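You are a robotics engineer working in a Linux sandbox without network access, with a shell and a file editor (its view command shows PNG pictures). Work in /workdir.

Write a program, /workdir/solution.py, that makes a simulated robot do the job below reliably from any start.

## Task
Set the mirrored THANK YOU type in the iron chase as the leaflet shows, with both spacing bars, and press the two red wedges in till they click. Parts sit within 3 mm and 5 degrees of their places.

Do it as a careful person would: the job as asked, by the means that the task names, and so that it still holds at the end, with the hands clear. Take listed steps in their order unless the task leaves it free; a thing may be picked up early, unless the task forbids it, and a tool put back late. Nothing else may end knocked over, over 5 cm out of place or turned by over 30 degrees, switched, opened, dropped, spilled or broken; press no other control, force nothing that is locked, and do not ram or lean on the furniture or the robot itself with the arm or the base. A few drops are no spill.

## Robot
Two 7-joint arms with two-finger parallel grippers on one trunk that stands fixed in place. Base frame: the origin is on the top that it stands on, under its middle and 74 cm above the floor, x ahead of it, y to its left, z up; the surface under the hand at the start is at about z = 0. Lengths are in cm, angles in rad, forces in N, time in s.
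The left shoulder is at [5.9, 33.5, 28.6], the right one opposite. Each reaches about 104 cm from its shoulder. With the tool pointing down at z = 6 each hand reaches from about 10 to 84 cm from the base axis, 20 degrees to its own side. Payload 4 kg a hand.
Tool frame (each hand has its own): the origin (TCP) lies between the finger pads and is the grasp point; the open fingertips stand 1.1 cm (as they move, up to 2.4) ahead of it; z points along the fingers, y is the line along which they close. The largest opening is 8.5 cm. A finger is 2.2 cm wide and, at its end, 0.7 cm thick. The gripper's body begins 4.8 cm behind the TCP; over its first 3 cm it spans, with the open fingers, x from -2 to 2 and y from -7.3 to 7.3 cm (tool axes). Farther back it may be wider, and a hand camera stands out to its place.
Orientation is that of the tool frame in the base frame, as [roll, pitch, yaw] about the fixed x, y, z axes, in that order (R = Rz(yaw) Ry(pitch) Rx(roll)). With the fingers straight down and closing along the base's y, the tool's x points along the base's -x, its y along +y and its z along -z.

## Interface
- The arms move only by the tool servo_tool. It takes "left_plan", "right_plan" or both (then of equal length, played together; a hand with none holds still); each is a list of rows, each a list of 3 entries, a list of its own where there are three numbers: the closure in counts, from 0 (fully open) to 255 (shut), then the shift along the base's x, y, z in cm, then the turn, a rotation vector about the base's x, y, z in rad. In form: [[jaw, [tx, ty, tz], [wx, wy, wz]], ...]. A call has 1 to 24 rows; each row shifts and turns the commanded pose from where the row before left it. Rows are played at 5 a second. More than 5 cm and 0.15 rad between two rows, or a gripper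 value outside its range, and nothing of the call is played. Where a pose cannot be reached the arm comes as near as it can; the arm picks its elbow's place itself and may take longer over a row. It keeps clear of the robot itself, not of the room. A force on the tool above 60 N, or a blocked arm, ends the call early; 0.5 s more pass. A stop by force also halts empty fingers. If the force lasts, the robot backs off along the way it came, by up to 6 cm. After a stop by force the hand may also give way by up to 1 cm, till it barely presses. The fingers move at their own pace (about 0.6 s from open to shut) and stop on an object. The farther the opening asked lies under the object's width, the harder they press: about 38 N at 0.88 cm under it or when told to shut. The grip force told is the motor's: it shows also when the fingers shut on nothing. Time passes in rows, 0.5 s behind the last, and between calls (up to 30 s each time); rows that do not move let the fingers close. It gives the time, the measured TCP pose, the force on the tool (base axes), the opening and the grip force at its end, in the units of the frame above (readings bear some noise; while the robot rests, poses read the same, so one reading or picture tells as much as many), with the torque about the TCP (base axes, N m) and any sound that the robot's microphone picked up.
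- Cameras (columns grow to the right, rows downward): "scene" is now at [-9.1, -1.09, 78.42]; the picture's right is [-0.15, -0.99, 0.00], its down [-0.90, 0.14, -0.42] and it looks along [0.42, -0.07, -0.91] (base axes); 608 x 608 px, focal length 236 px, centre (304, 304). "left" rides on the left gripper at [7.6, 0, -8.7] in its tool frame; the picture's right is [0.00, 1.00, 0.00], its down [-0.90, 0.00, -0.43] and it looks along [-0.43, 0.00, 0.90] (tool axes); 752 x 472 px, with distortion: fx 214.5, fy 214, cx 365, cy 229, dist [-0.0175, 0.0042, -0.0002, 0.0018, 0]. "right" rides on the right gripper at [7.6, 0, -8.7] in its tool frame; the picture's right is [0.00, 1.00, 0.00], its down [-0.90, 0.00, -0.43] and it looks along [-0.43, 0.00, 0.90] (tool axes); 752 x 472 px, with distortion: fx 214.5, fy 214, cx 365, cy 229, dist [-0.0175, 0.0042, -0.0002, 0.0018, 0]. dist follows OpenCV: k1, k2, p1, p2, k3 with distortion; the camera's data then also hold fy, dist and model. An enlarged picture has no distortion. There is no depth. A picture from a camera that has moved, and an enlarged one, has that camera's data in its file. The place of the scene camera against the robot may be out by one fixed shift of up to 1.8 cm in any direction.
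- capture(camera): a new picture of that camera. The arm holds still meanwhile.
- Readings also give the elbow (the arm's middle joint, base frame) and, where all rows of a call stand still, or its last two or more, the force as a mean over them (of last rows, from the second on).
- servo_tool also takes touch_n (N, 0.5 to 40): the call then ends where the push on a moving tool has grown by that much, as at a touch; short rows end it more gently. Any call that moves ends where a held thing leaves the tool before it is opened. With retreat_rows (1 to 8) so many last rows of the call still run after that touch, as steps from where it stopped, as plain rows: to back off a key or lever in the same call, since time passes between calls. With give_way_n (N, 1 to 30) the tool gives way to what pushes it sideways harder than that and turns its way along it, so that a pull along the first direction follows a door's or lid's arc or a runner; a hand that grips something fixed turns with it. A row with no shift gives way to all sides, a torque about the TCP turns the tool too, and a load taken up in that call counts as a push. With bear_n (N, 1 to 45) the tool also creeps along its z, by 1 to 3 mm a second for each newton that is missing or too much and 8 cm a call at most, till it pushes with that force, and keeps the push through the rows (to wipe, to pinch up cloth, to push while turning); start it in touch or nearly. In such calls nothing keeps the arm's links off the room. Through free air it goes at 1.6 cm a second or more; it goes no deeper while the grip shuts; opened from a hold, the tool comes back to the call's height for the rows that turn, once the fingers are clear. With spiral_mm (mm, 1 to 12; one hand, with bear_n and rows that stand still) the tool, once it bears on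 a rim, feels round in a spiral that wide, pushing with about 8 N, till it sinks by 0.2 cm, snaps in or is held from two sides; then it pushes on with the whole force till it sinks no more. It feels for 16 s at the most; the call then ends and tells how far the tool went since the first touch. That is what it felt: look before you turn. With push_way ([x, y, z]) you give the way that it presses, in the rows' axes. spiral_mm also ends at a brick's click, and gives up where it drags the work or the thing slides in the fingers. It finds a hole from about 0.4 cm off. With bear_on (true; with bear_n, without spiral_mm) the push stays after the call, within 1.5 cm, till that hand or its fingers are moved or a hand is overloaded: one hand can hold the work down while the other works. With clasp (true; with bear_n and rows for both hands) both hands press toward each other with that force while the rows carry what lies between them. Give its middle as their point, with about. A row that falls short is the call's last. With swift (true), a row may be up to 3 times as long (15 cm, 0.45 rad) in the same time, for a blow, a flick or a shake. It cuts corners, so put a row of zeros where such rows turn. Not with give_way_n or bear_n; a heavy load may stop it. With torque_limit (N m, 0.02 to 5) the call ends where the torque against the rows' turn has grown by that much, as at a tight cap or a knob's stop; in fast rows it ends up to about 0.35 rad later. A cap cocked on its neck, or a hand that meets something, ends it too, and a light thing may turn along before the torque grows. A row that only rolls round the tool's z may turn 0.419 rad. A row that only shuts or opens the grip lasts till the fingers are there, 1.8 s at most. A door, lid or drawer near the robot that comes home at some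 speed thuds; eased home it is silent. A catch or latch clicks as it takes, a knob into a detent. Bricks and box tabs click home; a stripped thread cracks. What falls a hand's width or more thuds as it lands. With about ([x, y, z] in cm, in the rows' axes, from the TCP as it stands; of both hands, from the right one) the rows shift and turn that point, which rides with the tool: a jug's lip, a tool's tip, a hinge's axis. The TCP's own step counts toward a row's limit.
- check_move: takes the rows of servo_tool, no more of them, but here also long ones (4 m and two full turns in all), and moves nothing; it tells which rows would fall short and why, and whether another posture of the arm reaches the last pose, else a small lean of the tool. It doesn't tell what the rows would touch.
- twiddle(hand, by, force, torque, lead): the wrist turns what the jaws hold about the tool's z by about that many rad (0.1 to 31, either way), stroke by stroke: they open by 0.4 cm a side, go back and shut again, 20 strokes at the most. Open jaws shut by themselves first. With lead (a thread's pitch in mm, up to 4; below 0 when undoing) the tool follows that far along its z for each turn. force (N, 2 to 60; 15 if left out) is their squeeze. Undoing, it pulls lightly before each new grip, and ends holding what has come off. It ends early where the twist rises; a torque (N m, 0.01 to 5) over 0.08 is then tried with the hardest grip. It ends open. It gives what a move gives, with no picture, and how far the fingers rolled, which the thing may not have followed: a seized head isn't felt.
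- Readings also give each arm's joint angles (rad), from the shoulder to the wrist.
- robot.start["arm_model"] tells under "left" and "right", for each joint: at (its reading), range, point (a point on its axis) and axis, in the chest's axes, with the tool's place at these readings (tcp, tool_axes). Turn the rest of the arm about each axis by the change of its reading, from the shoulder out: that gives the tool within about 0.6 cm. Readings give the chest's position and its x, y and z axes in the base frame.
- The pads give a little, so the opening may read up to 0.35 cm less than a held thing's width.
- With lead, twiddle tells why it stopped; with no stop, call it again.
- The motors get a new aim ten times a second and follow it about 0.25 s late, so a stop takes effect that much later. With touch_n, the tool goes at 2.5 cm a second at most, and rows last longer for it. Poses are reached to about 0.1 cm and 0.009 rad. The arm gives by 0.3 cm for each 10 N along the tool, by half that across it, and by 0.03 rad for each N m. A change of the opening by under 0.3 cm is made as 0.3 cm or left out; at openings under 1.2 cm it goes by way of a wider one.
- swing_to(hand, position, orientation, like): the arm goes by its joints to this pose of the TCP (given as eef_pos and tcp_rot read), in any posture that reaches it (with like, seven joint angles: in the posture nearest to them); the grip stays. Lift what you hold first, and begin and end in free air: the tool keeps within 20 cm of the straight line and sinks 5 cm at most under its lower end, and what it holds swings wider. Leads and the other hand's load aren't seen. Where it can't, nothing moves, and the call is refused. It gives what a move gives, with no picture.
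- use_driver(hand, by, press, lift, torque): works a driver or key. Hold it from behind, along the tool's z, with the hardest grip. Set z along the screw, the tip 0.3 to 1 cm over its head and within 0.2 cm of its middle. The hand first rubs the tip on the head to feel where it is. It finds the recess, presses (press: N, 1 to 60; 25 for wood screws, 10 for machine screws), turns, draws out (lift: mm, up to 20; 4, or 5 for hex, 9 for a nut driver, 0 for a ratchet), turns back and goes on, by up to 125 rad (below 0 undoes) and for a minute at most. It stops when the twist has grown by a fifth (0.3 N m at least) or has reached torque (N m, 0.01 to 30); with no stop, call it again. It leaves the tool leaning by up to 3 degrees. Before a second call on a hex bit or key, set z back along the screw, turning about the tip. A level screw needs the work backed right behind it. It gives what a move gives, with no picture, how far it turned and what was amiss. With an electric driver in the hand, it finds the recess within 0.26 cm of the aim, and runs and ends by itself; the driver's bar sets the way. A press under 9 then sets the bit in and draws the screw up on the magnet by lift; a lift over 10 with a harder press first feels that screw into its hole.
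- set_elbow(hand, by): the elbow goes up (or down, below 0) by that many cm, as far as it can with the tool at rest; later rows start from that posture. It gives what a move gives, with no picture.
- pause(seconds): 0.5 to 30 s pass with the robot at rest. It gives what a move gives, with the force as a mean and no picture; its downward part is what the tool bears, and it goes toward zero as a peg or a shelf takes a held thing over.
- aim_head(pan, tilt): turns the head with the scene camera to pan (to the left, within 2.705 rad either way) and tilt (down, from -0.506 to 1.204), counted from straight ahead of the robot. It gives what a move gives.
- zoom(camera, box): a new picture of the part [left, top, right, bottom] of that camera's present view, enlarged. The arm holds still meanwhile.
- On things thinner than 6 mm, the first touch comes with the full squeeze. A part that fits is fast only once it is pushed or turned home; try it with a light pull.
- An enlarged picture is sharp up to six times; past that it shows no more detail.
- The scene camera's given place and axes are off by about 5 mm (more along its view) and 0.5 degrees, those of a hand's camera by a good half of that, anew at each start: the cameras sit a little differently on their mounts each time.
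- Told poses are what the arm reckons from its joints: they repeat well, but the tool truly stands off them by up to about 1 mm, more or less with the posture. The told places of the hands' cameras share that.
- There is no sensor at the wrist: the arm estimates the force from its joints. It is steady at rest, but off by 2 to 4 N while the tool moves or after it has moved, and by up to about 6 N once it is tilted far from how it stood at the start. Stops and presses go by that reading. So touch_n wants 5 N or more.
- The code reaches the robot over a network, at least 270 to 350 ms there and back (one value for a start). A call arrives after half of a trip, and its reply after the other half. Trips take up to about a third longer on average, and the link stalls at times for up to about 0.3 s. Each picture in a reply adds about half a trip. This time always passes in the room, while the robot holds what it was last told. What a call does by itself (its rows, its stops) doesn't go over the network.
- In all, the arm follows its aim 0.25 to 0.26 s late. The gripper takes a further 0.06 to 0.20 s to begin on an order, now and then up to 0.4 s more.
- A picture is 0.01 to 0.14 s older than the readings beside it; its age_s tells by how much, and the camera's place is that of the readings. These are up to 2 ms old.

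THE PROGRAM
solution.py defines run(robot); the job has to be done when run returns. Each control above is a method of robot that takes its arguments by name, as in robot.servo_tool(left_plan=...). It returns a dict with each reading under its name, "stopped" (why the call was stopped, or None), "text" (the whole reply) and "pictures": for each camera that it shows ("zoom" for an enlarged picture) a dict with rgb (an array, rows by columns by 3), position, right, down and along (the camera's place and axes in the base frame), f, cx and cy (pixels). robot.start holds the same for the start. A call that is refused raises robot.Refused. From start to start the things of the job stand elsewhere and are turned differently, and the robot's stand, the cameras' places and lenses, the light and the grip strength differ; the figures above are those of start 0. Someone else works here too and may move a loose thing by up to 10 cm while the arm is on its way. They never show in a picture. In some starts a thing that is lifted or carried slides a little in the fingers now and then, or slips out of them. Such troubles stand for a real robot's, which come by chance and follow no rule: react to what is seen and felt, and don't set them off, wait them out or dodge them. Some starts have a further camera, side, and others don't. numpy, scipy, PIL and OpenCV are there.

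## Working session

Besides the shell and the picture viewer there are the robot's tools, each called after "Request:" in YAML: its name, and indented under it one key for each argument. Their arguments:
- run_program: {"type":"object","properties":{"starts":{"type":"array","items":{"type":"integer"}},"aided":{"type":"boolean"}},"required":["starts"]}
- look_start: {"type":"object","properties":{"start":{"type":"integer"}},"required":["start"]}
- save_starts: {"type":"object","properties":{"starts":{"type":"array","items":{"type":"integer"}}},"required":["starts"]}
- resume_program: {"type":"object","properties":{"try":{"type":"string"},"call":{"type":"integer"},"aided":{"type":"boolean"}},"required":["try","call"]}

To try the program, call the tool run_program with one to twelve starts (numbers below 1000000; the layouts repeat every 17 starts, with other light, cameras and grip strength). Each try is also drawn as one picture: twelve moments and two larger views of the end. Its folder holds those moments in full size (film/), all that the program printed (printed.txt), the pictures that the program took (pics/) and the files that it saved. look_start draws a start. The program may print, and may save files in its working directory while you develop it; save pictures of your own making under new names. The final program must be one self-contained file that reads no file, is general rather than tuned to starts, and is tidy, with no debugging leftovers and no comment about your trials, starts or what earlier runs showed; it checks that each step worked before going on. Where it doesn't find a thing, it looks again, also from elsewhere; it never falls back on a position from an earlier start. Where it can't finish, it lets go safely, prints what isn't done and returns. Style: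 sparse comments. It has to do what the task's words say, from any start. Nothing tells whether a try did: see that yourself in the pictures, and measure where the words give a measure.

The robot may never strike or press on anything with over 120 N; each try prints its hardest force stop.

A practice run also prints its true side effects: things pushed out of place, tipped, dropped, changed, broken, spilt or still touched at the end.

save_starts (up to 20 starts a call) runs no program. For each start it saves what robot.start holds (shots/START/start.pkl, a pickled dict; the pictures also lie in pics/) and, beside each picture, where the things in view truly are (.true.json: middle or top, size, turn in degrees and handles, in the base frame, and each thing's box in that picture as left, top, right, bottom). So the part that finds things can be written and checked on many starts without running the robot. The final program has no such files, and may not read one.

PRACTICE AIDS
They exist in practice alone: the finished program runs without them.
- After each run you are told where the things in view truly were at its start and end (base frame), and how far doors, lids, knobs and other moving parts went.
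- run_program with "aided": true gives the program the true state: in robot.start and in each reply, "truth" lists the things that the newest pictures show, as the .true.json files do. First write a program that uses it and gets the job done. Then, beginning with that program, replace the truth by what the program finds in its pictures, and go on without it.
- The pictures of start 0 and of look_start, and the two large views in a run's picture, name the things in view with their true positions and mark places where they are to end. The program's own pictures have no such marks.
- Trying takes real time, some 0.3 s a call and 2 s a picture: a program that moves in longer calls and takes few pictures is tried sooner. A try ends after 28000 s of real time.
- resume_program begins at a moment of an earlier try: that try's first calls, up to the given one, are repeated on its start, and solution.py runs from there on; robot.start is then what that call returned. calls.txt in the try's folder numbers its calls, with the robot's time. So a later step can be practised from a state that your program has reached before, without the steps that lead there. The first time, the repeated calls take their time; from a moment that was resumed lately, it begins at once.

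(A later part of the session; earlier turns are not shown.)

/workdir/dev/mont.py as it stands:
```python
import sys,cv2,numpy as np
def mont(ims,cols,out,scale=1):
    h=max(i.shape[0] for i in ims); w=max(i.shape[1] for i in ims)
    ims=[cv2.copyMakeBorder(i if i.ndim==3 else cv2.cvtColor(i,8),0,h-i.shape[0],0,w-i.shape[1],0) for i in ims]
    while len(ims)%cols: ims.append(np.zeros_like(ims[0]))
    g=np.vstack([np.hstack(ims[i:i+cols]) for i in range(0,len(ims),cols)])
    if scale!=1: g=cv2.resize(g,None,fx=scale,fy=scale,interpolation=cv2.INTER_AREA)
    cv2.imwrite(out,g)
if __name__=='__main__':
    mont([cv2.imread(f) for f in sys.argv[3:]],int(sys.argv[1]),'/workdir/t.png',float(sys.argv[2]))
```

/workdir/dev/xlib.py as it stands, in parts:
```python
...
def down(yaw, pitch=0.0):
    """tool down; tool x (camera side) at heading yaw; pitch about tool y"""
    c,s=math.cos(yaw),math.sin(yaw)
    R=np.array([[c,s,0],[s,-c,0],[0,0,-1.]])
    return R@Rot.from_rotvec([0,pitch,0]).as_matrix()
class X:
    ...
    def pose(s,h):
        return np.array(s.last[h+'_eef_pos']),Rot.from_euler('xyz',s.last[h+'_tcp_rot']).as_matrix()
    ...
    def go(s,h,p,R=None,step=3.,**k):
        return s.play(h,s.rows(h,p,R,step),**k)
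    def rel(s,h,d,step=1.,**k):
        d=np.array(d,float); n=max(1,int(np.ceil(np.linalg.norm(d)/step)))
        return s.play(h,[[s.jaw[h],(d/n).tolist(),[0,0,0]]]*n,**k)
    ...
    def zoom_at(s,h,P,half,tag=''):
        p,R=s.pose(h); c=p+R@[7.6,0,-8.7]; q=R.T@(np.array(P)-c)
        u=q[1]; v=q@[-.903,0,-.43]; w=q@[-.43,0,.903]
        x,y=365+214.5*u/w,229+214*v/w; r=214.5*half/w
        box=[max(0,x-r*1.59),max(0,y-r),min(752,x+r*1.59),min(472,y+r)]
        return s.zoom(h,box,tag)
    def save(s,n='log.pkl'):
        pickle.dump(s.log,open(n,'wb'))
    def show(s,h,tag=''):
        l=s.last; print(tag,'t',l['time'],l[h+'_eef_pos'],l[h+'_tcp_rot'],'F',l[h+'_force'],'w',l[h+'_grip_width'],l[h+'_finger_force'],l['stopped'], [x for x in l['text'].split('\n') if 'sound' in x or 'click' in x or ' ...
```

View /workdir/t.png

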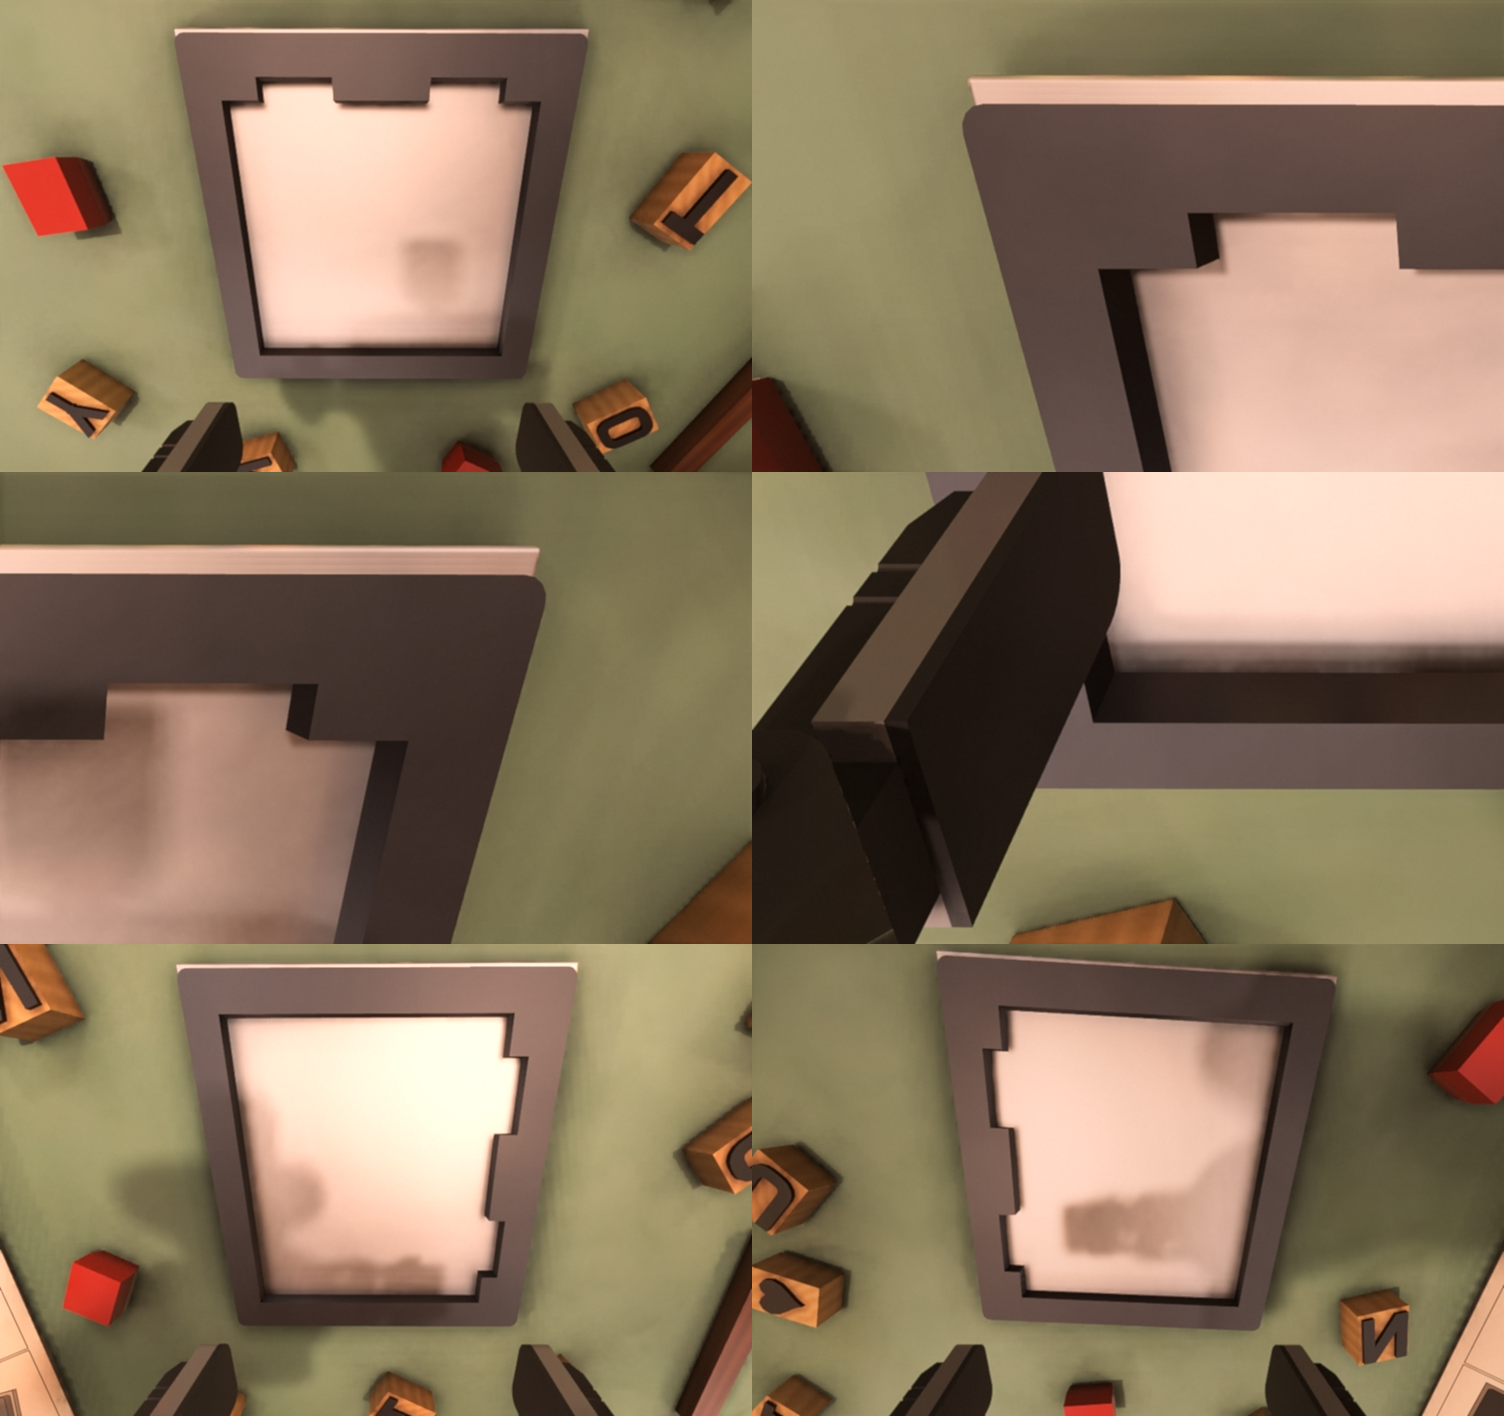

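View /workdir/t2.png

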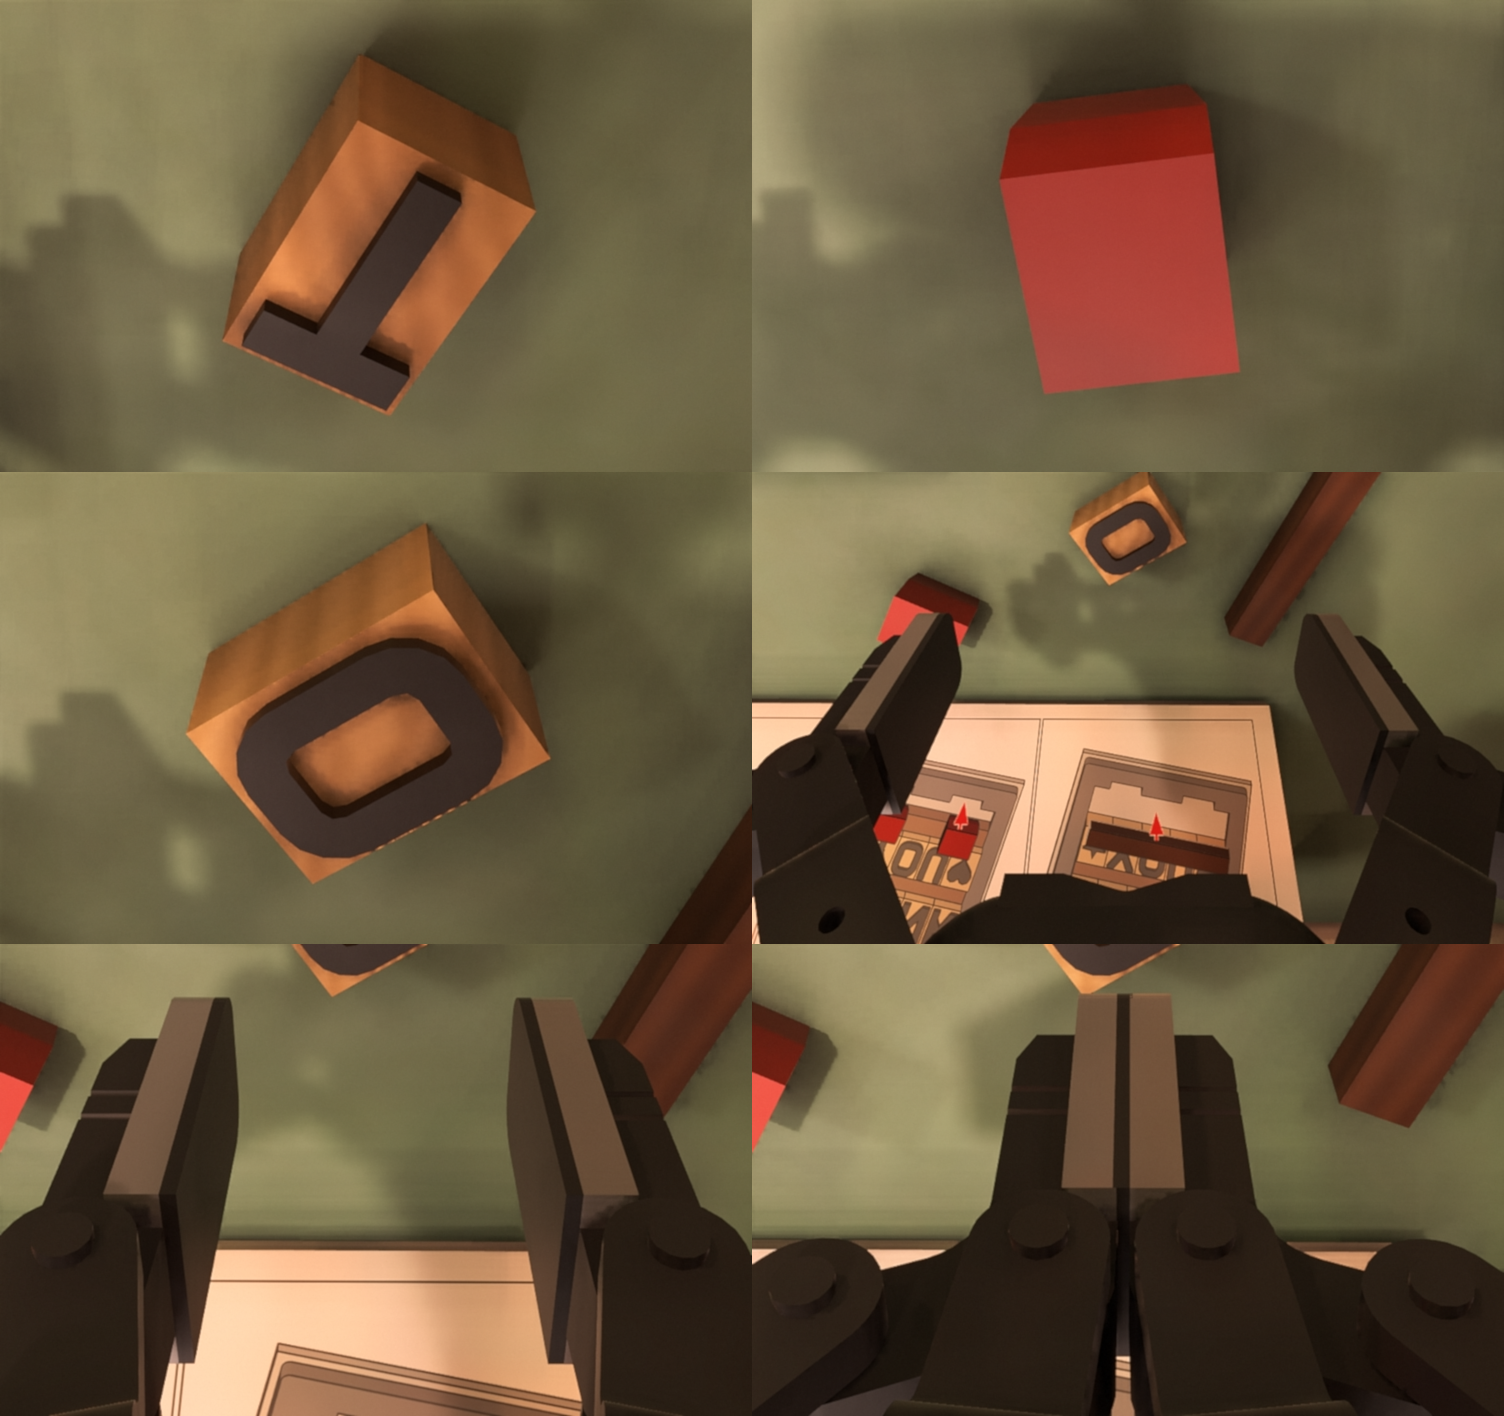

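```bash
cd /workdir; cat > dev/g1.py <<'E'
import pickle,sys,numpy as np,cv2
sys.path.insert(0,'dev')
from mont import mont
L=pickle.load(open('runs/003_start4/log.pkl','rb'))
def proj(p,P):
    d=P-p['position']; w=d@p['along']
    return np.stack([p['cx']+p['f']*(d@p['right'])/w,p['cy']+p['f']*(d@p['down'])/w],-1)
def rect(p,c,yaw,z,half,s):
    n=int(2*half*s); g=(np.arange(n)-n/2+.5)/s
    U,V=np.meshgrid(g,-g); ca,sa=np.cos(yaw),np.sin(yaw)
    P=np.stack([c[0]+ca*U-sa*V,c[1]+sa*U+ca*V,0*U+z],-1)
    m=proj(p,P).astype(np.float32)
    return cv2.remap(p['rgb'],m[...,0],m[...,1],cv2.INTER_LINEAR)[...,::-1].copy()
if __name__=='__main__':
  ims=[]
  for i in (0,5,10):
    im=rect(L[i]['pic'],(33.2,-4.5),-np.pi/2,1.8,10,40)
    for k in range(21):
        cv2.line(im,(k*40,0),(k*40,800),(0,255,255) if k==10 else (255,128,0),1) if k%2==0 else 0
        cv2.line(im,(0,k*40),(800,k*40),(0,255,255) if k==10 else (255,128,0),1) if k%2==0 else 0
    ims.append(im)
  mont(ims[:2],2,'t.png')
E
python3 dev/g1.py
```

```text
(no output)
```

View /workdir/t.png

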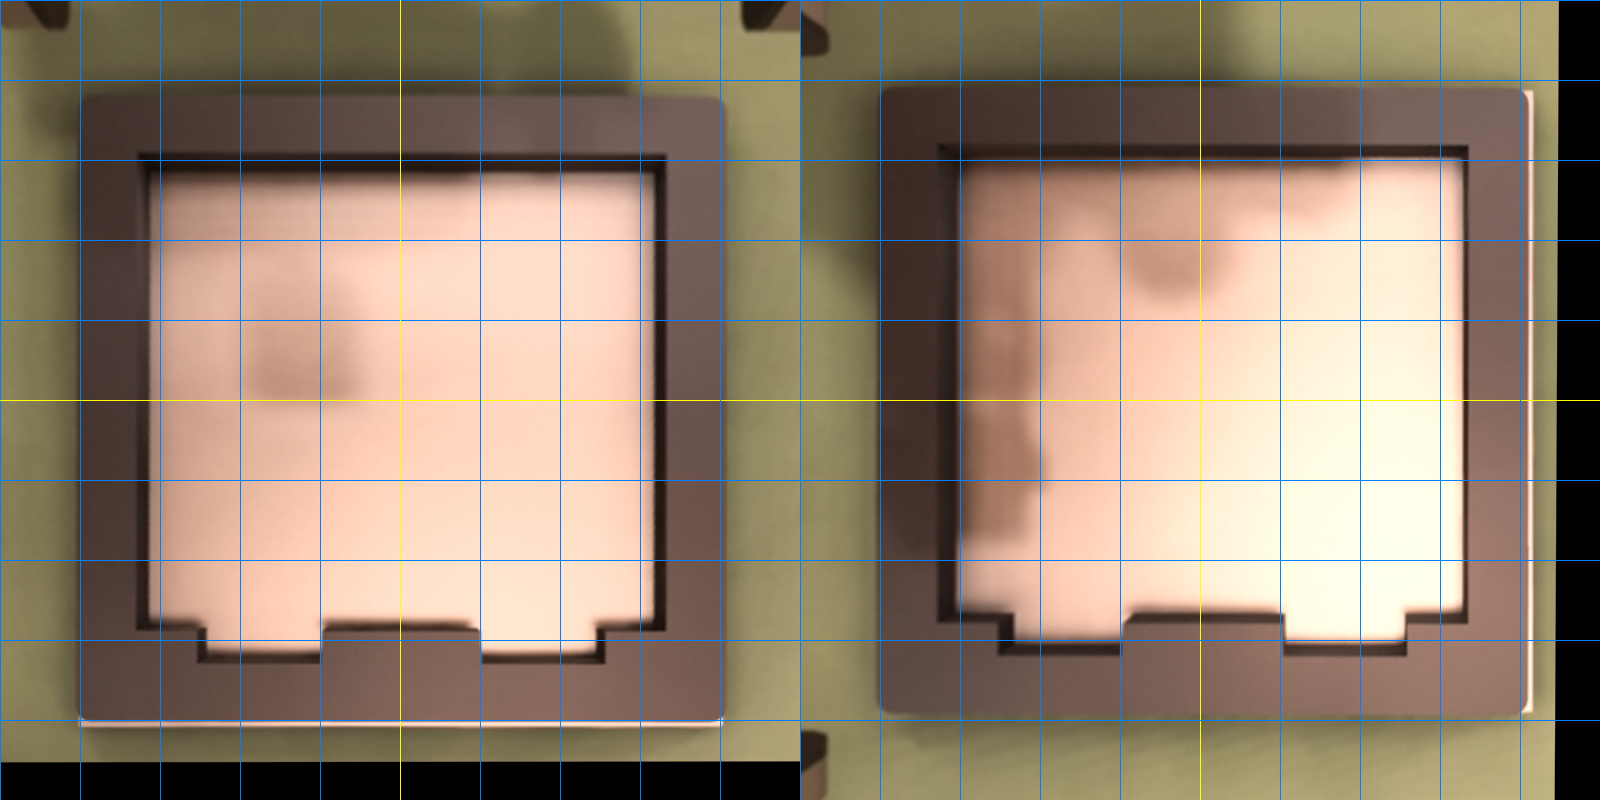

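```bash
cd /workdir; cat > dev/g2.py <<'E'
import pickle,sys,numpy as np,cv2
from scipy.optimize import least_squares
from scipy.spatial.transform import Rotation as Rot
from scipy.ndimage import gaussian_filter1d, map_coordinates
sys.path.insert(0,'dev')
from mont import mont
L=pickle.load(open('runs/003_start4/log.pkl','rb'))[:15]
names='cx cy yaw xin ytop yton ynot n0 n1 zf xo yo0 yo1 tx ty tz rx ry rz'.split()
x0=np.array([33.2,-4.5,-np.pi/2,6.6,6.3,-5.6,-6.45,2,5.1,.8,8.1,7.8,-7.8,0,0,0,0,0,0])
def segs(x):
    d=dict(zip(names,x)); g=lambda *k:[d[a] for a in k]
    xin,yt,yg,yn,n0,n1,zf,xo,ya,yb=g('xin','ytop','yton','ynot','n0','n1','zf','xo','yo0','yo1')
    I=[(xin,yt),(-xin,yt),(-xin,yg),(-n1,yg),(-n1,yn),(-n0,yn),(-n0,yg),(n0,yg),(n0,yn),(n1,yn),(n1,yg),(xin,yg)]
    S=[]
    for a,b in zip(I,I[1:]+I[:1]):
        S.append((a+(1.8,),b+(1.8,),'top')); S.append((a+(zf,),b+(zf,),'bot'))
    O=[(xo,ya),(-xo,ya),(-xo,yb),(xo,yb)]
    for a,b in zip(O,O[1:]+O[:1]): S.append((a+(1.8,),b+(1.8,),'out'))
    return S
def cam(p,x):
    R=np.stack([p['right'],p['down'],p['along']],1)
    R=Rot.from_matrix(R).as_matrix()
    return p['position']+R@x[13:16], R@Rot.from_rotvec(x[16:19]).as_matrix()
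def W(x,P):
    return Rot.from_rotvec([0,0,x[2]]).apply(P)+[x[0],x[1],0]
def proj(p,x,P):
    c,R=cam(p,x); q=(W(x,P)-c)@R
    return q[:,:2]/q[:,2:]*p['f']+[p['cx'],p['cy']]
def measure(x,rng):
    obs=[]
    for i,l in enumerate(L):
        p=l['pic']; im=np.sqrt(p['rgb'].astype(float)); c,R=cam(p,x)
        for k,(a,b,kind) in enumerate(segs(x)):
            a,b=np.array(a),np.array(b); ln=np.linalg.norm(b-a)
            t=(b-a)/ln; n=np.array([-t[1],t[0],0]); n=Rot.from_rotvec([0,0,x[2]]).apply(n)
            facing=(c-W(x,a))@n
            if kind=='bot' and facing<2: continue
            if kind=='top' and -.3<facing<2: continue
            m=.8 if kind=='out' else min(.3,ln/2-.01)
            for s in np.arange(m,ln-m+.01,.3)/ln:
                u=proj(p,x,np.array([a+s*(b-a),a+s*(b-a)+.1*t])); tt=u[1]-u[0]; sc=np.linalg.norm(tt)*10; tt/=np.linalg.norm(tt); nn=np.array([-tt[1],tt[0]])
                if not(15<u[0,0]<737 and 15<u[0,1]<457): continue
                r=np.arange(-rng*p['f']/800-3,rng*p['f']/800+3.01,.25)
                G=u[0]+r[:,None,None]*nn+np.arange(-3,4)[None,:,None]*tt
                pr=np.stack([map_coordinates(im[...,ch],[G[...,1]-OFF,G[...,0]-OFF],order=1).mean(1) for ch in range(3)],1)
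                g=np.linalg.norm(gaussian_filter1d(pr,3,axis=0,order=1),axis=1)
                j=g.argmax()
                if j<4 or j>len(r)-5 or g[j]<.08: continue
                o=.5*(g[j-1]-g[j+1])/(g[j-1]-2*g[j]+g[j+1])
                obs.append((i,k,s,u[0]+nn*(r[j]+o*.25),nn))
    return obs
OFF=.5
def res(z,obs):
    x=z[:19]; S=segs(x); A=np.array([s[0] for s in S]);B=np.array([s[1] for s in S]); out=[]
    for i,l in enumerate(L):
        o=obs[i]
        if o is None: continue
        k,s,u,n=o; P=A[k]+s[:,None]*(B[k]-A[k])
        out.append(((proj(l['pic'],x,P+z[19+3*(i//5):22+3*(i//5)])-u)*n).sum(1))
    out.append(z[19:]/.005); out.append([(x[11]+x[12])*1000])
    return np.concatenate(out)
z=np.r_[x0,np.zeros(9)]
for rng in (16,12,8,5,3,2):
    ob=measure(z[:19],rng)
    obs=[tuple(np.array([o[j] for o in ob if o[0]==i]) for j in range(1,5)) if any(o[0]==i for o in ob) else None for i in range(len(L))]
    r=least_squares(res,z,args=(obs,),loss='cauchy',f_scale=max(.5,rng/4)); z=r.x
    print(len(ob),np.median(abs(r.fun)),dict(zip(names,z.round(3).tolist())),z[19:].round(3))
print(np.degrees(z[16:19]))
E
python3 dev/g2.py
```

```text
2355 0.7566622427515731 {'cx': 33.114, 'cy': -4.47, 'yaw': -1.569, 'xin': 6.498, 'ytop': 6.26, 'yton': -5.452, 'ynot': -6.118, 'n0': 1.963, 'n1': 5.016, 'zf': 0.823, 'xo': 7.987, 'yo0': 7.687, 'yo1': -7.687, 'tx': 0.037, 'ty': 0.017, 'tz': 0.386, 'rx': 0.0, 'ry': 0.001, 'rz': -0.004} [-0.    -0.006 -0.004 -0.003  0.003  0.006  0.003  0.003 -0.002]
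2286 0.5870205365633139 {'cx': 33.111, 'cy': -4.47, 'yaw': -1.57, 'xin': 6.514, 'ytop': 6.277, 'yton': -5.462, 'ynot': -6.124, 'n0': 1.967, 'n1': 5.023, 'zf': 0.818, 'xo': 7.998, 'yo0': 7.697, 'yo1': -7.697, 'tx': 0.041, 'ty': -0.002, 'tz': 0.369, 'rx': -0.001, 'ry': 0.001, 'rz': -0.003} [-0.001 -0.009 -0.    -0.003  0.004  0.004  0.004  0.003 -0.004]
2257 0.37269832426514743 {'cx': 33.11, 'cy': -4.47, 'yaw': -1.57, 'xin': 6.538, 'ytop': 6.302, 'yton': -5.483, 'ynot': -6.147, 'n0': 1.97, 'n1': 5.039, 'zf': 0.809, 'xo': 8.019, 'yo0': 7.717, 'yo1': -7.717, 'tx': 0.041, 'ty': -0.015, 'tz': 0.329, 'rx': -0.001, 'ry': 0.001, 'rz': -0.003} [-0.001 -0.009 -0.001 -0.002  0.004  0.005  0.003  0.002 -0.005]
2240 0.32475664014042105 {'cx': 33.11, 'cy': -4.47, 'yaw': -1.57, 'xin': 6.539, 'ytop': 6.304, 'yton': -5.487, 'ynot': -6.153, 'n0': 1.97, 'n1': 5.04, 'zf': 0.81, 'xo': 8.019, 'yo0': 7.717, 'yo1': -7.717, 'tx': 0.045, 'ty': -0.018, 'tz': 0.328, 'rx': -0.001, 'ry': 0.001, 'rz': -0.003} [-0.002 -0.008 -0.001 -0.001  0.003  0.007  0.003  0.001 -0.003]
2206 0.3109997792082092 {'cx': 33.11, 'cy': -4.471, 'yaw': -1.57, 'xin': 6.542, 'ytop': 6.306, 'yton': -5.488, 'ynot': -6.172, 'n0': 1.971, 'n1': 5.042, 'zf': 0.809, 'xo': 8.02, 'yo0': 7.718, 'yo1': -7.718, 'tx': 0.046, 'ty': -0.019, 'tz': 0.322, 'rx': -0.001, 'ry': 0.001, 'rz': -0.003} [-0.002 -0.007 -0.    -0.     0.002  0.01   0.002  0.    -0.002]
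2206 0.3034961200402444 {'cx': 33.111, 'cy': -4.471, 'yaw': -1.57, 'xin': 6.544, 'ytop': 6.308, 'yton': -5.489, 'ynot': -6.18, 'n0': 1.972, 'n1': 5.043, 'zf': 0.809, 'xo': 8.023, 'yo0': 7.72, 'yo1': -7.72, 'tx': 0.048, 'ty': -0.019, 'tz': 0.316, 'rx': -0.001, 'ry': 0.001, 'rz': -0.003} [-0.002 -0.009  0.     0.     0.001  0.01   0.001 -0.    -0.002]
[-0.07899107  0.03562517 -0.16923388]
```

```bash
cd /workdir; python3 - <<'E'
import re
s=open('dev/g2.py').read()
s=s.replace("tx ty tz rx ry rz'","tx ty tz rx ry rz yp fs ox oy'").replace("7.8,-7.8,0,0,0,0,0,0])","7.8,-7.8,0.04,-0.02,0.2,0,0,-.003,-8.1,1,0,0])").replace("33.2,-4.5,-np.pi/2,6.6,6.3,-5.6,-6.45,2,5.1","33.11,-4.47,-np.pi/2,6.6,6.36,-5.54,-6.38,2,5.1")
s=s.replace("    return S\n","    S.append(((-8,d['yp'],zf),(8,d['yp'],zf),'plate'))\n    return S\n")
s=s.replace("q[:,:2]/q[:,2:]*p['f']+[p['cx'],p['cy']]","q[:,:2]/q[:,2:]*p['f']*x[20]+[p['cx']+x[21],p['cy']+x[22]]")
s=s.replace("if kind=='bot'","if kind=='plate' and (i>4 or i in (3,4)): continue\n            if kind=='bot'")
s=s.replace("z[:19]","z[:23]").replace("z[19+3*(i//5):22+3*(i//5)]","z[23+3*(i//5):26+3*(i//5)]").replace("z[19:]","z[23:]").replace("(16,12,8,5,3,2)","(5,3,2,2)")
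s+='''
import collections
k=np.concatenate([o[0] for o in obs if o is not None]); ii=np.concatenate([[i]*len(o[0]) for i,o in enumerate(obs) if o is not None])
f=r.fun[:len(k)]
for i in range(15): print(i,{int(a):round(float(np.median(f[(k==a)&(ii==i)])),1) for a in np.unique(k[ii==i])})
'''
open('dev/g2.py','w').write(s)
E
python3 dev/g2.py; cat runs/003_start4/pics/0{04,07}*zoom.json; ls runs/003_start4/pics | head -20
```

```text
2345 0.3217996473668349 {'cx': 33.11, 'cy': -4.47, 'yaw': -1.57, 'xin': 6.529, 'ytop': 6.294, 'yton': -5.479, 'ynot': -6.281, 'n0': 1.968, 'n1': 5.032, 'zf': 0.811, 'xo': 8.005, 'yo0': 7.705, 'yo1': -7.705, 'tx': 0.051, 'ty': -0.009, 'tz': 0.38, 'rx': -0.001, 'ry': 0.001, 'rz': -0.002, 'yp': -8.082, 'fs': 0.998, 'ox': 0.148, 'oy': 0.324} [-0.001 -0.005 -0.002 -0.001  0.002  0.008  0.002  0.001 -0.002]
2334 0.31194246746033905 {'cx': 33.111, 'cy': -4.471, 'yaw': -1.57, 'xin': 6.529, 'ytop': 6.293, 'yton': -5.479, 'ynot': -6.281, 'n0': 1.968, 'n1': 5.032, 'zf': 0.811, 'xo': 8.004, 'yo0': 7.704, 'yo1': -7.704, 'tx': 0.053, 'ty': -0.009, 'tz': 0.38, 'rx': -0.001, 'ry': 0.0, 'rz': -0.003, 'yp': -8.098, 'fs': 0.998, 'ox': 0.095, 'oy': 0.357} [-0.002 -0.007 -0.     0.     0.002  0.01   0.002  0.    -0.001]
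2323 0.29063461876425806 {'cx': 33.112, 'cy': -4.471, 'yaw': -1.57, 'xin': 6.536, 'ytop': 6.299, 'yton': -5.485, 'ynot': -6.288, 'n0': 1.97, 'n1': 5.036, 'zf': 0.81, 'xo': 8.012, 'yo0': 7.711, 'yo1': -7.711, 'tx': 0.057, 'ty': -0.013, 'tz': 0.374, 'rx': -0.001, 'ry': 0.0, 'rz': -0.002, 'yp': -8.107, 'fs': 0.997, 'ox': 0.096, 'oy': 0.213} [-0.003 -0.011  0.     0.     0.001  0.009  0.001 -0.    -0.001]
2301 0.29277524778411174 {'cx': 33.112, 'cy': -4.472, 'yaw': -1.571, 'xin': 6.527, 'ytop': 6.29, 'yton': -5.476, 'ynot': -6.279, 'n0': 1.968, 'n1': 5.029, 'zf': 0.811, 'xo': 8.0, 'yo0': 7.7, 'yo1': -7.7, 'tx': 0.062, 'ty': -0.009, 'tz': 0.379, 'rx': -0.001, 'ry': 0.0, 'rz': -0.002, 'yp': -8.096, 'fs': 0.998, 'ox': 0.162, 'oy': 0.478} [-0.003 -0.01   0.     0.     0.001  0.01   0.001 -0.    -0.001]
[-0.07590444  0.00109393 -0.11308886]
0 {0: 0.4, 1: 0.0, 2: 0.6, 3: -0.0, 6: 0.7, 7: -0.3, 8: -0.1, 9: 2.9, 10: -0.6, 14: -0.2, 16: 0.2, 17: 2.7, 18: 0.4, 19: -0.8, 22: 0.5, 23: -0.6, 24: 0.0, 25: 0.2, 26: 0.1, 27: -0.1, 28: 1.3}
1 {12: -0.1, 14: 0.1, 16: -0.2, 18: 0.2, 19: -0.1, 20: 0.3, 22: 0.4, 23: -0.2, 26: 0.1, 27: -0.3, 28: 0.1}
2 {2: -0.1, 3: -0.2, 4: 0.2, 6: 0.1, 7: -0.5, 8: -0.1, 10: 0.0, 12: -0.4, 25: -0.3, 26: -0.0, 28: -0.2}
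3 {0: -0.1, 1: 0.3, 22: 1.3, 23: 0.5, 24: 0.2, 27: 3.5}
4 {0: -0.3, 1: 0.5, 2: -0.0, 3: 0.1, 24: -0.1, 25: -3.7}
5 {0: -0.0, 1: -0.4, 2: -0.0, 3: -0.4, 4: 0.2, 5: -0.3, 6: 0.2, 7: -0.8, 8: 0.2, 9: -0.2, 10: 0.7, 12: 0.2, 13: -0.2, 16: 0.3, 17: -0.0, 20: 0.3, 21: 0.2, 22: 0.6, 23: -0.5, 24: -0.2, 25: -0.4, 26: -0.0, 27: 0.5}
6 {16: 0.1, 17: -0.0, 18: 0.0, 20: 0.0, 21: -0.1, 22: -0.5, 26: -0.2, 27: 0.3}
7 {2: -0.1, 3: 0.1, 4: 0.3, 5: -0.2, 6: 0.4, 7: 0.1, 9: 5.0, 25: -0.3, 26: -2.7}
8 {0: 0.2, 1: 0.1, 22: -0.6, 24: 0.5, 27: -0.2}
9 {0: -0.3, 1: -0.4, 2: 0.1, 3: 0.5, 24: 2.5, 25: -0.0}
10 {0: 0.1, 1: -0.4, 2: 3.0, 3: -1.3, 4: 0.2, 5: 1.6, 8: 0.3, 9: 1.1, 12: 0.3, 13: 0.7, 14: -0.8, 16: 0.4, 17: 0.4, 18: 1.1, 19: -0.2, 20: 0.5, 21: 0.4, 22: 0.9, 23: -0.2, 24: -0.2, 25: -0.7, 26: -0.1, 27: 0.4}
11 {18: -1.1, 19: -0.7, 20: 0.1, 21: -0.4, 22: -0.2, 23: -0.3, 26: -2.0, 27: -0.7}
12 {2: 0.3, 4: -0.5, 5: -0.7, 6: 1.0, 8: -0.4, 9: -0.4, 25: -3.3, 26: -0.9}
13 {0: 0.4, 1: -0.0, 22: 0.8, 23: 0.6, 24: -2.0, 27: 0.5}
14 {0: 0.0, 1: 0.1, 2: 0.1, 24: 0.1, 25: 0.3}
{"position": [25.47, -4.54, 14.58], "right": [-0.0007, 1.0, 0.0015], "down": [0.903, -0.0, 0.4296], "along": [0.4296, 0.0016, -0.903], "f": 800.5, "cx": 778.1, "cy": 504.2, "age_s": 0.046}{"position": [25.48, -4.54, 14.59], "right": [-0.0008, 1.0, 0.0012], "down": [0.903, 0.0001, 0.4296], "along": [0.4296, 0.0014, -0.903], "f": 1148.6, "cx": 778.7, "cy": -220.4, "age_s": 0.031}000_left.json
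000_left.png
000_right.json
000_right.png
000_scene.json
000_scene.png
002_zoom.json
002_zoom.png
004_zoom.json
004_zoom.png
005_zoom.json
005_zoom.png
007_zoom.json
007_zoom.png
008_zoom.json
008_zoom.png
010_zoom.json
010_zoom.png
013_zoom.json
013_zoom.png
```

```bash
cd /workdir; cat > dev/e2.py <<'E'
def run(robot):
    x=X(robot); h='left'
    T=robot.start['truth']
    x.go('right',[35,-48,32]); x.show('right')
    for plan in ([[0,[-30,15,-25],[0,0,0]]], [[0,[0,-30,-25],[0,0,0]],[0,[0,0,0],[0,0,3]],[0,[-30,0,0],[0,0,0]],[0,[-5,-10,0],[0,0,0]]],[[0,[0,0,-10],[0,0,0]]]):
        r=robot.check_move(left_plan=plan); print({k:v for k,v in r.items() if k!='truth'})
    order=sorted([t for t in T if t['name']!='stamp handle' and t['centre'][1]<30],key=lambda t:t['centre'][1])
    for t in order:
        P=np.array(t['centre']); P[2]=t['foot_top_z'][1]
        big={'iron chase':10,'spacing bar':7}.get(t['name'],2.6)
        views=[(math.pi,7.6,3),(math.pi,0,3.5),(math.pi*1.4,3,3.5)] if big<5 else [(math.pi,5,7),(math.pi,0,12),(math.pi*1.5,4,6),(math.pi*.6,4,6)]
        if P[0]>45 and big<5: views[0]=(math.pi*1.4,7.6,3)
        for i,(yaw,off,dz) in enumerate(views):
            u=np.array([math.cos(yaw),math.sin(yaw),0])
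            if i==0: x.go(h,[*(P-u*off)[:2],10],down(math.pi))
            if yaw<2: x.go(h,x.pose(h)[0],down(math.pi))
            x.go(h,P-u*off+[0,0,dz],down(yaw))
            x.zoom_at(h,P,big,t)
        x.show(h,t['name']); print(x.last['left_joint angles'],x.last['left_elbow'])
        x.rel(h,[0,0,4],4)
    x.save()
E
cat dev/xlib.py dev/e2.py > solution.py
```

```text
(no output)
```

Request:
run_program:
  starts: [13]
  aided: true

```text
start 13: the program crashed; ended at 178 s after 117 calls; force stops 0; side effects: none; picture: runs/004_start13/film.png
truly, at the start (base frame, cm): iron chase middle [33.5, 3.2, 0.9], turned -97.0 degrees; letter t block middle [47.3, -11.4, 1.2], turned -156.0 degrees; letter h block middle [49.7, 10.1, 1.2], turned 133.0 degrees; letter a block middle [41.7, -11.8, 1.2], turned 24.0 degrees; letter n block middle [22.5, 16.9, 1.2], turned -22.0 degrees; letter k block middle [38.1, 21.0, 1.2], turned -15.0 degrees; star block middle [20.2, 8.6, 1.2], turned 161.0 degrees; letter y block middle [29.0, -11.6, 1.2], turned 47.0 degrees; letter o block middle [25.4, 28.1, 1.2], turned 34.0 degrees; letter u block middle [41.7, -21.9, 1.2], turned 9.0 degrees; heart block middle [20.0, -11.3, 1.2], turned -144.0 degrees; spacing bar middle [34.1, 38.5, 0.7], turned -166.0 degrees; spacing bar middle [45.7, 20.5, 0.7], turned -96.0 degrees; red wedge middle [51.4, -19.5, 1.1], turned -23.0 degrees; red wedge middle [35.6, -16.4, 1.1], turned -133.0 degrees; stamp handle middle [48.0, -29.0, 3.8], turned 90.0 degrees
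truly, at the end (base frame, cm): iron chase middle [33.5, 3.2, 0.9], turned -97.0 degrees; letter t block middle [47.3, -11.4, 1.2], turned -156.0 degrees; letter h block middle [49.7, 10.1, 1.2], turned 133.0 degrees; letter a block middle [41.7, -11.8, 1.2], turned 24.0 degrees; letter n block middle [22.5, 16.9, 1.2], turned -22.0 degrees; letter k block middle [38.1, 21.0, 1.2], turned -15.0 degrees; star block middle [20.2, 8.6, 1.2], turned 161.0 degrees; letter y block middle [29.0, -11.6, 1.2], turned 47.0 degrees; letter o block middle [25.4, 28.1, 1.2], turned 34.0 degrees; letter u block middle [41.7, -21.9, 1.2], turned 9.0 degrees; heart block middle [20.0, -11.3, 1.2], turned -144.0 degrees; spacing bar middle [34.1, 38.5, 0.7], turned -166.0 degrees; spacing bar middle [45.7, 20.5, 0.7], turned -96.0 degrees; red wedge middle [56.2, -26.1, 1.1], turned -26.0 degrees; red wedge middle [35.6, -16.4, 1.1], turned -133.0 degrees; leaflet middle [64.9, 8.7, 13.3], turned -89.0 degrees
the arm was blocked (forearm on something outside); the commanded pose is now the measured one
STOP stopped in row 3 (left hand): the arm was blocked (forearm on something outside); the commanded pose is now the measured one
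STOP stopped in row 3 (left hand): the arm was blocked (upper arm on something outside); the commanded pose is now the measured one
STOP stopped in row 4 (left hand): the arm was blocked (forearm on something outside); the commanded pose is now the measured one
spacing bar t 164.5 [46.91, 16.71, 7.3] [-3.14, 0.0, 1.892] F [-0.2, 1.6, 0.2] w 8.51 0.1 None []
[-0.326, 1.485, -1.752, 1.82, 1.44, 1.724, 2.88] [45.2, 47.59, 32.79]
STOP stopped in row 7 (left hand): the arm was blocked (forearm on something outside); the commanded pose is now the measured one
STOP stopped in row 3 (left hand): the arm was blocked (forearm on something outside); the commanded pose is now the measured one
STOP stopped in row 2 (left hand): the arm was blocked; the commanded pose is now the measured one
STOP stopped in row 4 (left hand): the arm was blocked (forearm on something outside); the commanded pose is now the measured one
letter k block t 173.7 [43.05, 18.48, 7.73] [3.138, -0.007, 3.005] F [0.4, 0.7, -0.7] w 8.51 0.1 stopped in row 4 (left hand): the arm was blocked (forearm on something outside); the commanded pose is now the measured one []
[-0.394, 1.332, -1.628, 1.953, 1.319, 1.539, 1.717] [43.1, 49.79, 39.19]
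STOP stopped in row 2 (left hand): the arm was blocked (forearm on something outside); the commanded pose is now the measured one
STOP stopped in row 2 (left hand): the arm was blocked (forearm on something outside); the commanded pose is now the measured one
Traceback (most recent call last):
  File "solution.py", line 61, in run
    x.zoom_at(h,P,big,t)
    ~~~~~~~~~^^^^^^^^^^^
  File "solution.py", line 39, in zoom_at
    return s.zoom(h,box,tag)
           ~~~~~~^^^^^^^^^^^
  File "solution.py", line 31, in zoom
    r=s.r.zoom(camera=h,box=[int(round(b)) for b in box]); p=r['pictures']['zoom']
Refused: -19 is not a number from 0 to 472
```

```bash
cd /workdir; cut -c1-700 runs/004_start13/printed.txt | head -50
```

```text
 t 3.4 [34.97, -47.98, 32.06] [3.138, 0.005, -3.14] F [-0.4, 3.5, 0.0] w 8.51 0.0 None []
{'stopped': None, 'text': "left hand would fall short: row 1 (row 1: the arm would meet the robot's body; short by 12.9 cm and 0.0 rad; no clear posture reaches the last pose from here)", 'left hand would fall short': "row 1 (row 1: the arm would meet the robot's body; short by 12.9 cm and 0.0 rad; no clear posture reaches the last pose from here)", 'pictures': {}}
{'stopped': None, 'text': "left hand would fall short: row 4 (row 4: the arm would meet the robot's body; short by 0.9 cm and 0.0 rad; no clear posture reaches the last pose from here; it does with the tool turned by [-0.209, -0.157, 0.0] rad about the base axes)", 'left hand would fall short': "row 4 (row 4: the arm would meet the robot's body; short by 0.9 cm and 0.0 rad; no clear posture reaches the last pose from here; it does with the tool turned by [-0.209, -0.157, 0.0] rad about the base axes)", 'pictures': {}}
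{'stopped': None, 'text': 'every row is in reach', 'every row is in reach': '', 'pictures': {}}
letter u block t 15.6 [42.54, -19.04, 5.76] [3.141, -0.004, -1.881] F [2.1, 0.8, -0.6] w 8.51 0.0 None []
[0.85, 1.026, -0.253, 1.031, 0.239, 1.108, 0.791] [30.11, 6.39, 50.51]
red wedge t 30.8 [52.27, -16.58, 5.59] [3.14, -0.002, -1.881] F [0.6, 1.3, -0.7] w 8.51 0.1 None []
[0.73, 1.148, -0.278, 0.759, 0.264, 1.258, 0.953] [34.91, 7.91, 46.0]
red wedge t 42.8 [36.61, -13.6, 5.7] [3.14, 0.0, -1.887] F [1.1, 1.0, -1.8] w 8.51 0.1 None []
[0.862, 0.862, -0.225, 1.403, 0.216, 0.902, 0.74] [27.1, 9.19, 56.08]
letter a block t 54.6 [42.64, -8.88, 5.75] [3.14, -0.007, -1.882] F [2.4, 0.5, 0.1] w 8.51 0.1 None []
[0.731, 0.855, -0.208, 1.414, 0.192, 0.892, 0.892] [29.89, 12.31, 56.29]
letter y block t 66.2 [29.98, -8.8, 5.83] [-3.14, -0.004, -1.88] F [2.2, 0.0, -1.1] w 8.51 0.0 None []
[0.932, 0.723, -0.18, 1.71, 0.178, 0.721, 0.679] [23.0, 11.1, 60.19]
letter t block t 80.5 [48.19, -8.52, 5.84] [-3.138, -0.002, -1.885] F [2.6, 0.6, 0.1] w 8.51 0.0 None []
[0.672, 0.922, -0.206, 1.258, 0.197, 0.979, 0.976] [32.51, 12.59, 54.21]
heart block t 91.4 [20.99, -8.45, 5.8] [-3.14, 0.0, -1.888] F [1.4, 0.5, -0.5] w 8.51 0.1 None []
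[1.127, 0.658, -0.138, 1.855, 0.143, 0.637, 0.536] [17.5, 10.11, 61.91]
iron chase t 109.9 [34.79, -0.7, 7.83] [-3.14, -0.002, 1.885] F [1.1, 0.4, -0.6] w 8.51 0.1 None []
[0.332, 0.801, -0.845, 1.812, 0.761, 0.892, 2.862] [34.5, 23.99, 58.21]
star block t 121.2 [21.05, 11.43, 5.73] [3.138, -0.003, -1.876] F [2.7, 0.9, -0.5] w 8.51 0.0 None []
[0.859, 0.435, -0.119, 2.424, 0.162, 0.29, 0.756] [17.9, 20.01, 66.8]
letter h block t 136.2 [50.59, 12.92, 5.82] [-3.141, -0.003, -1.879] F [1.2, 1.3, -0.8] w 8.51 0.0 None []
[0.347, 0.73, -0.113, 1.681, 0.106, 0.737, 1.37] [32.51, 23.98, 60.0]
letter n block t 150.2 [23.47, 19.71, 5.83] [3.14, -0.005, -1.89] F [1.1, 0.4, -1.7] w 8.51 0.0 None []
[-0.232, 1.047, -1.503, 2.531, 1.302, 1.105, -0.328] [40.9, 42.4, 50.22]
STOP stopped in row 6 (left hand): the arm was blocked (upper arm on something outside); the commanded pose is now the measured one
STOP stopped in row 2 (left hand): the arm was blocked (forearm on something outside); the commanded pose is now the measured one
STOP stopped in row 3 (left hand): the arm was blocked (forearm on something outside); the commanded pose is now the measured one
STOP stopped in row 3 (left hand): the arm was blocked (upper arm on something outside); the commanded pose is now the measured one
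STOP stopped in row 4 (left hand): the arm was blocked (forearm on something outside); the commanded pose is now the measured one
spacing bar t 164.5 [46.91, 16.71, 7.3] [-3.14, 0.0, 1.892] F [-0.2, 1.6, 0.2] w 8.51 0.1 None []
[-0.326, 1.485, -1.752, 1.82, 1.44, 1.724, 2.88] [45.2, 47.59, 32.79]
STOP stopped in row 7 (left hand): the arm was blocked (forearm on something outside); the commanded pose is now the measured one
STOP stopped in row 3 (left hand): the arm was blocked (forearm on something outside); the commanded pose is now the measured one
STOP stopped in row 2 (left hand): the arm was blocked; the commanded pose is now the measured one
STOP stopped in row 4 (left hand): the arm was blocked (forearm on something outside); the commanded pose is now the measured one
letter k block t 173.7 [43.05, 18.48, 7.73] [3.138, -0.007, 3.005] F [0.4, 0.7, -0.7] w 8.51 0.1 stopped in row 4 (left hand): the arm was blocked (forearm on something outside); the commanded pose is now the measured one []
[-0.394, 1.332, -1.628, 1.953, 1.319, 1.539, 1.717] [43.1, 49.79, 39.19]
STOP stopped in row 2 (left hand): the arm was blocked (forearm on something outside); the commanded pose is now the measured one
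STOP stopped in row 2 (left hand): the arm was blocked (forearm on something outside); the commanded pose is now the measured one
Traceback (most recent call last):
  File "solution.py", line 61, in run
    x.zoom_at(h,P,big,t)
    ~~~~~~~~~^^^^^^^^^^^
  File "solution.py", line 39, in zoom_at
```

View /workdir/runs/004_start13/film.png

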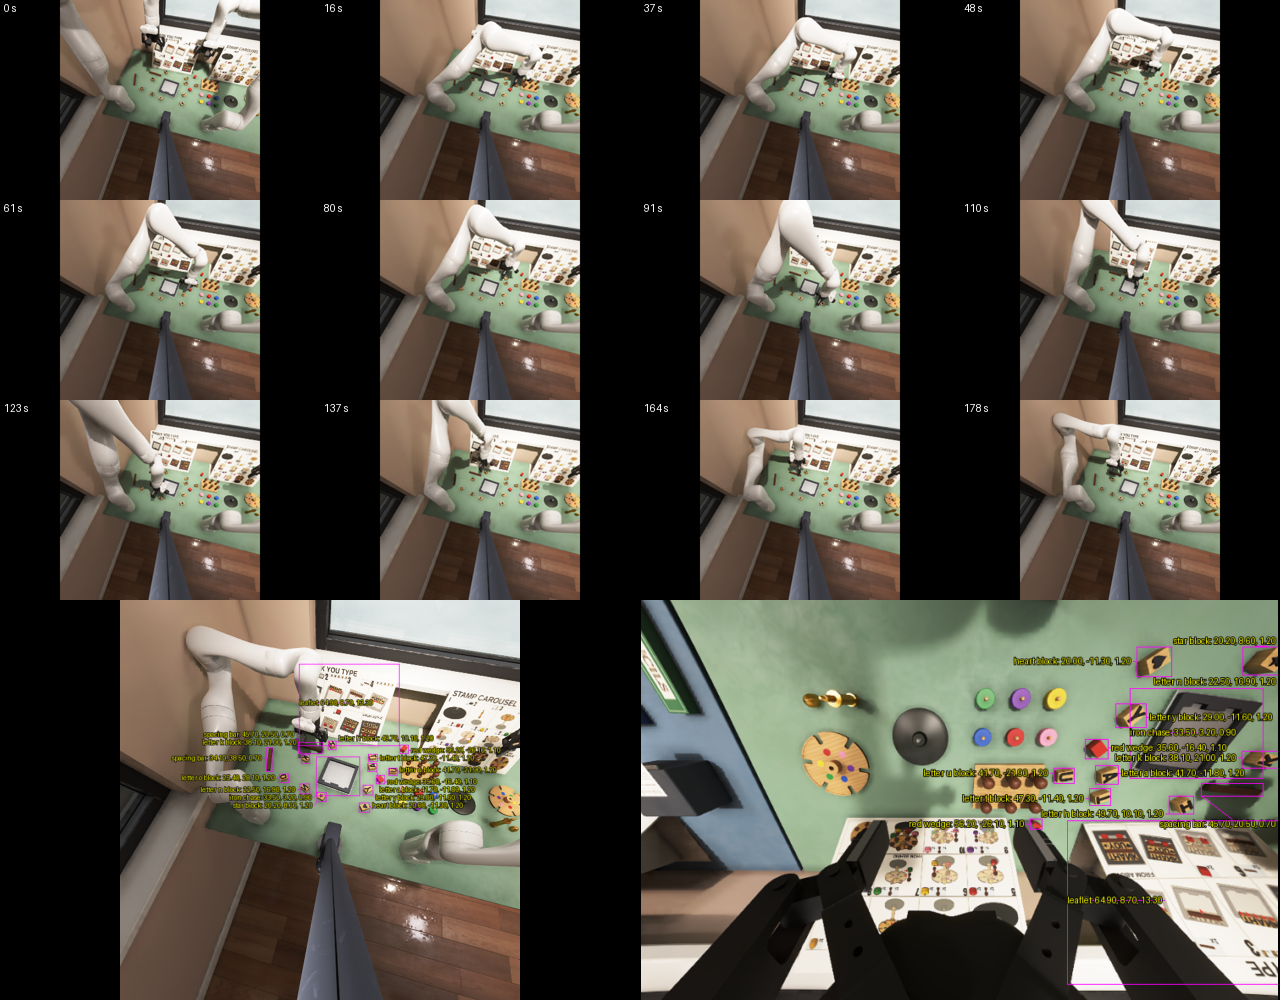

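```bash
cd /workdir; ls runs/004_start13/pics/*zoom.png | wc -l; python3 dev/mont.py 6 0.4 $(ls runs/004_start13/pics/*zoom.png)
```

```text
41
```

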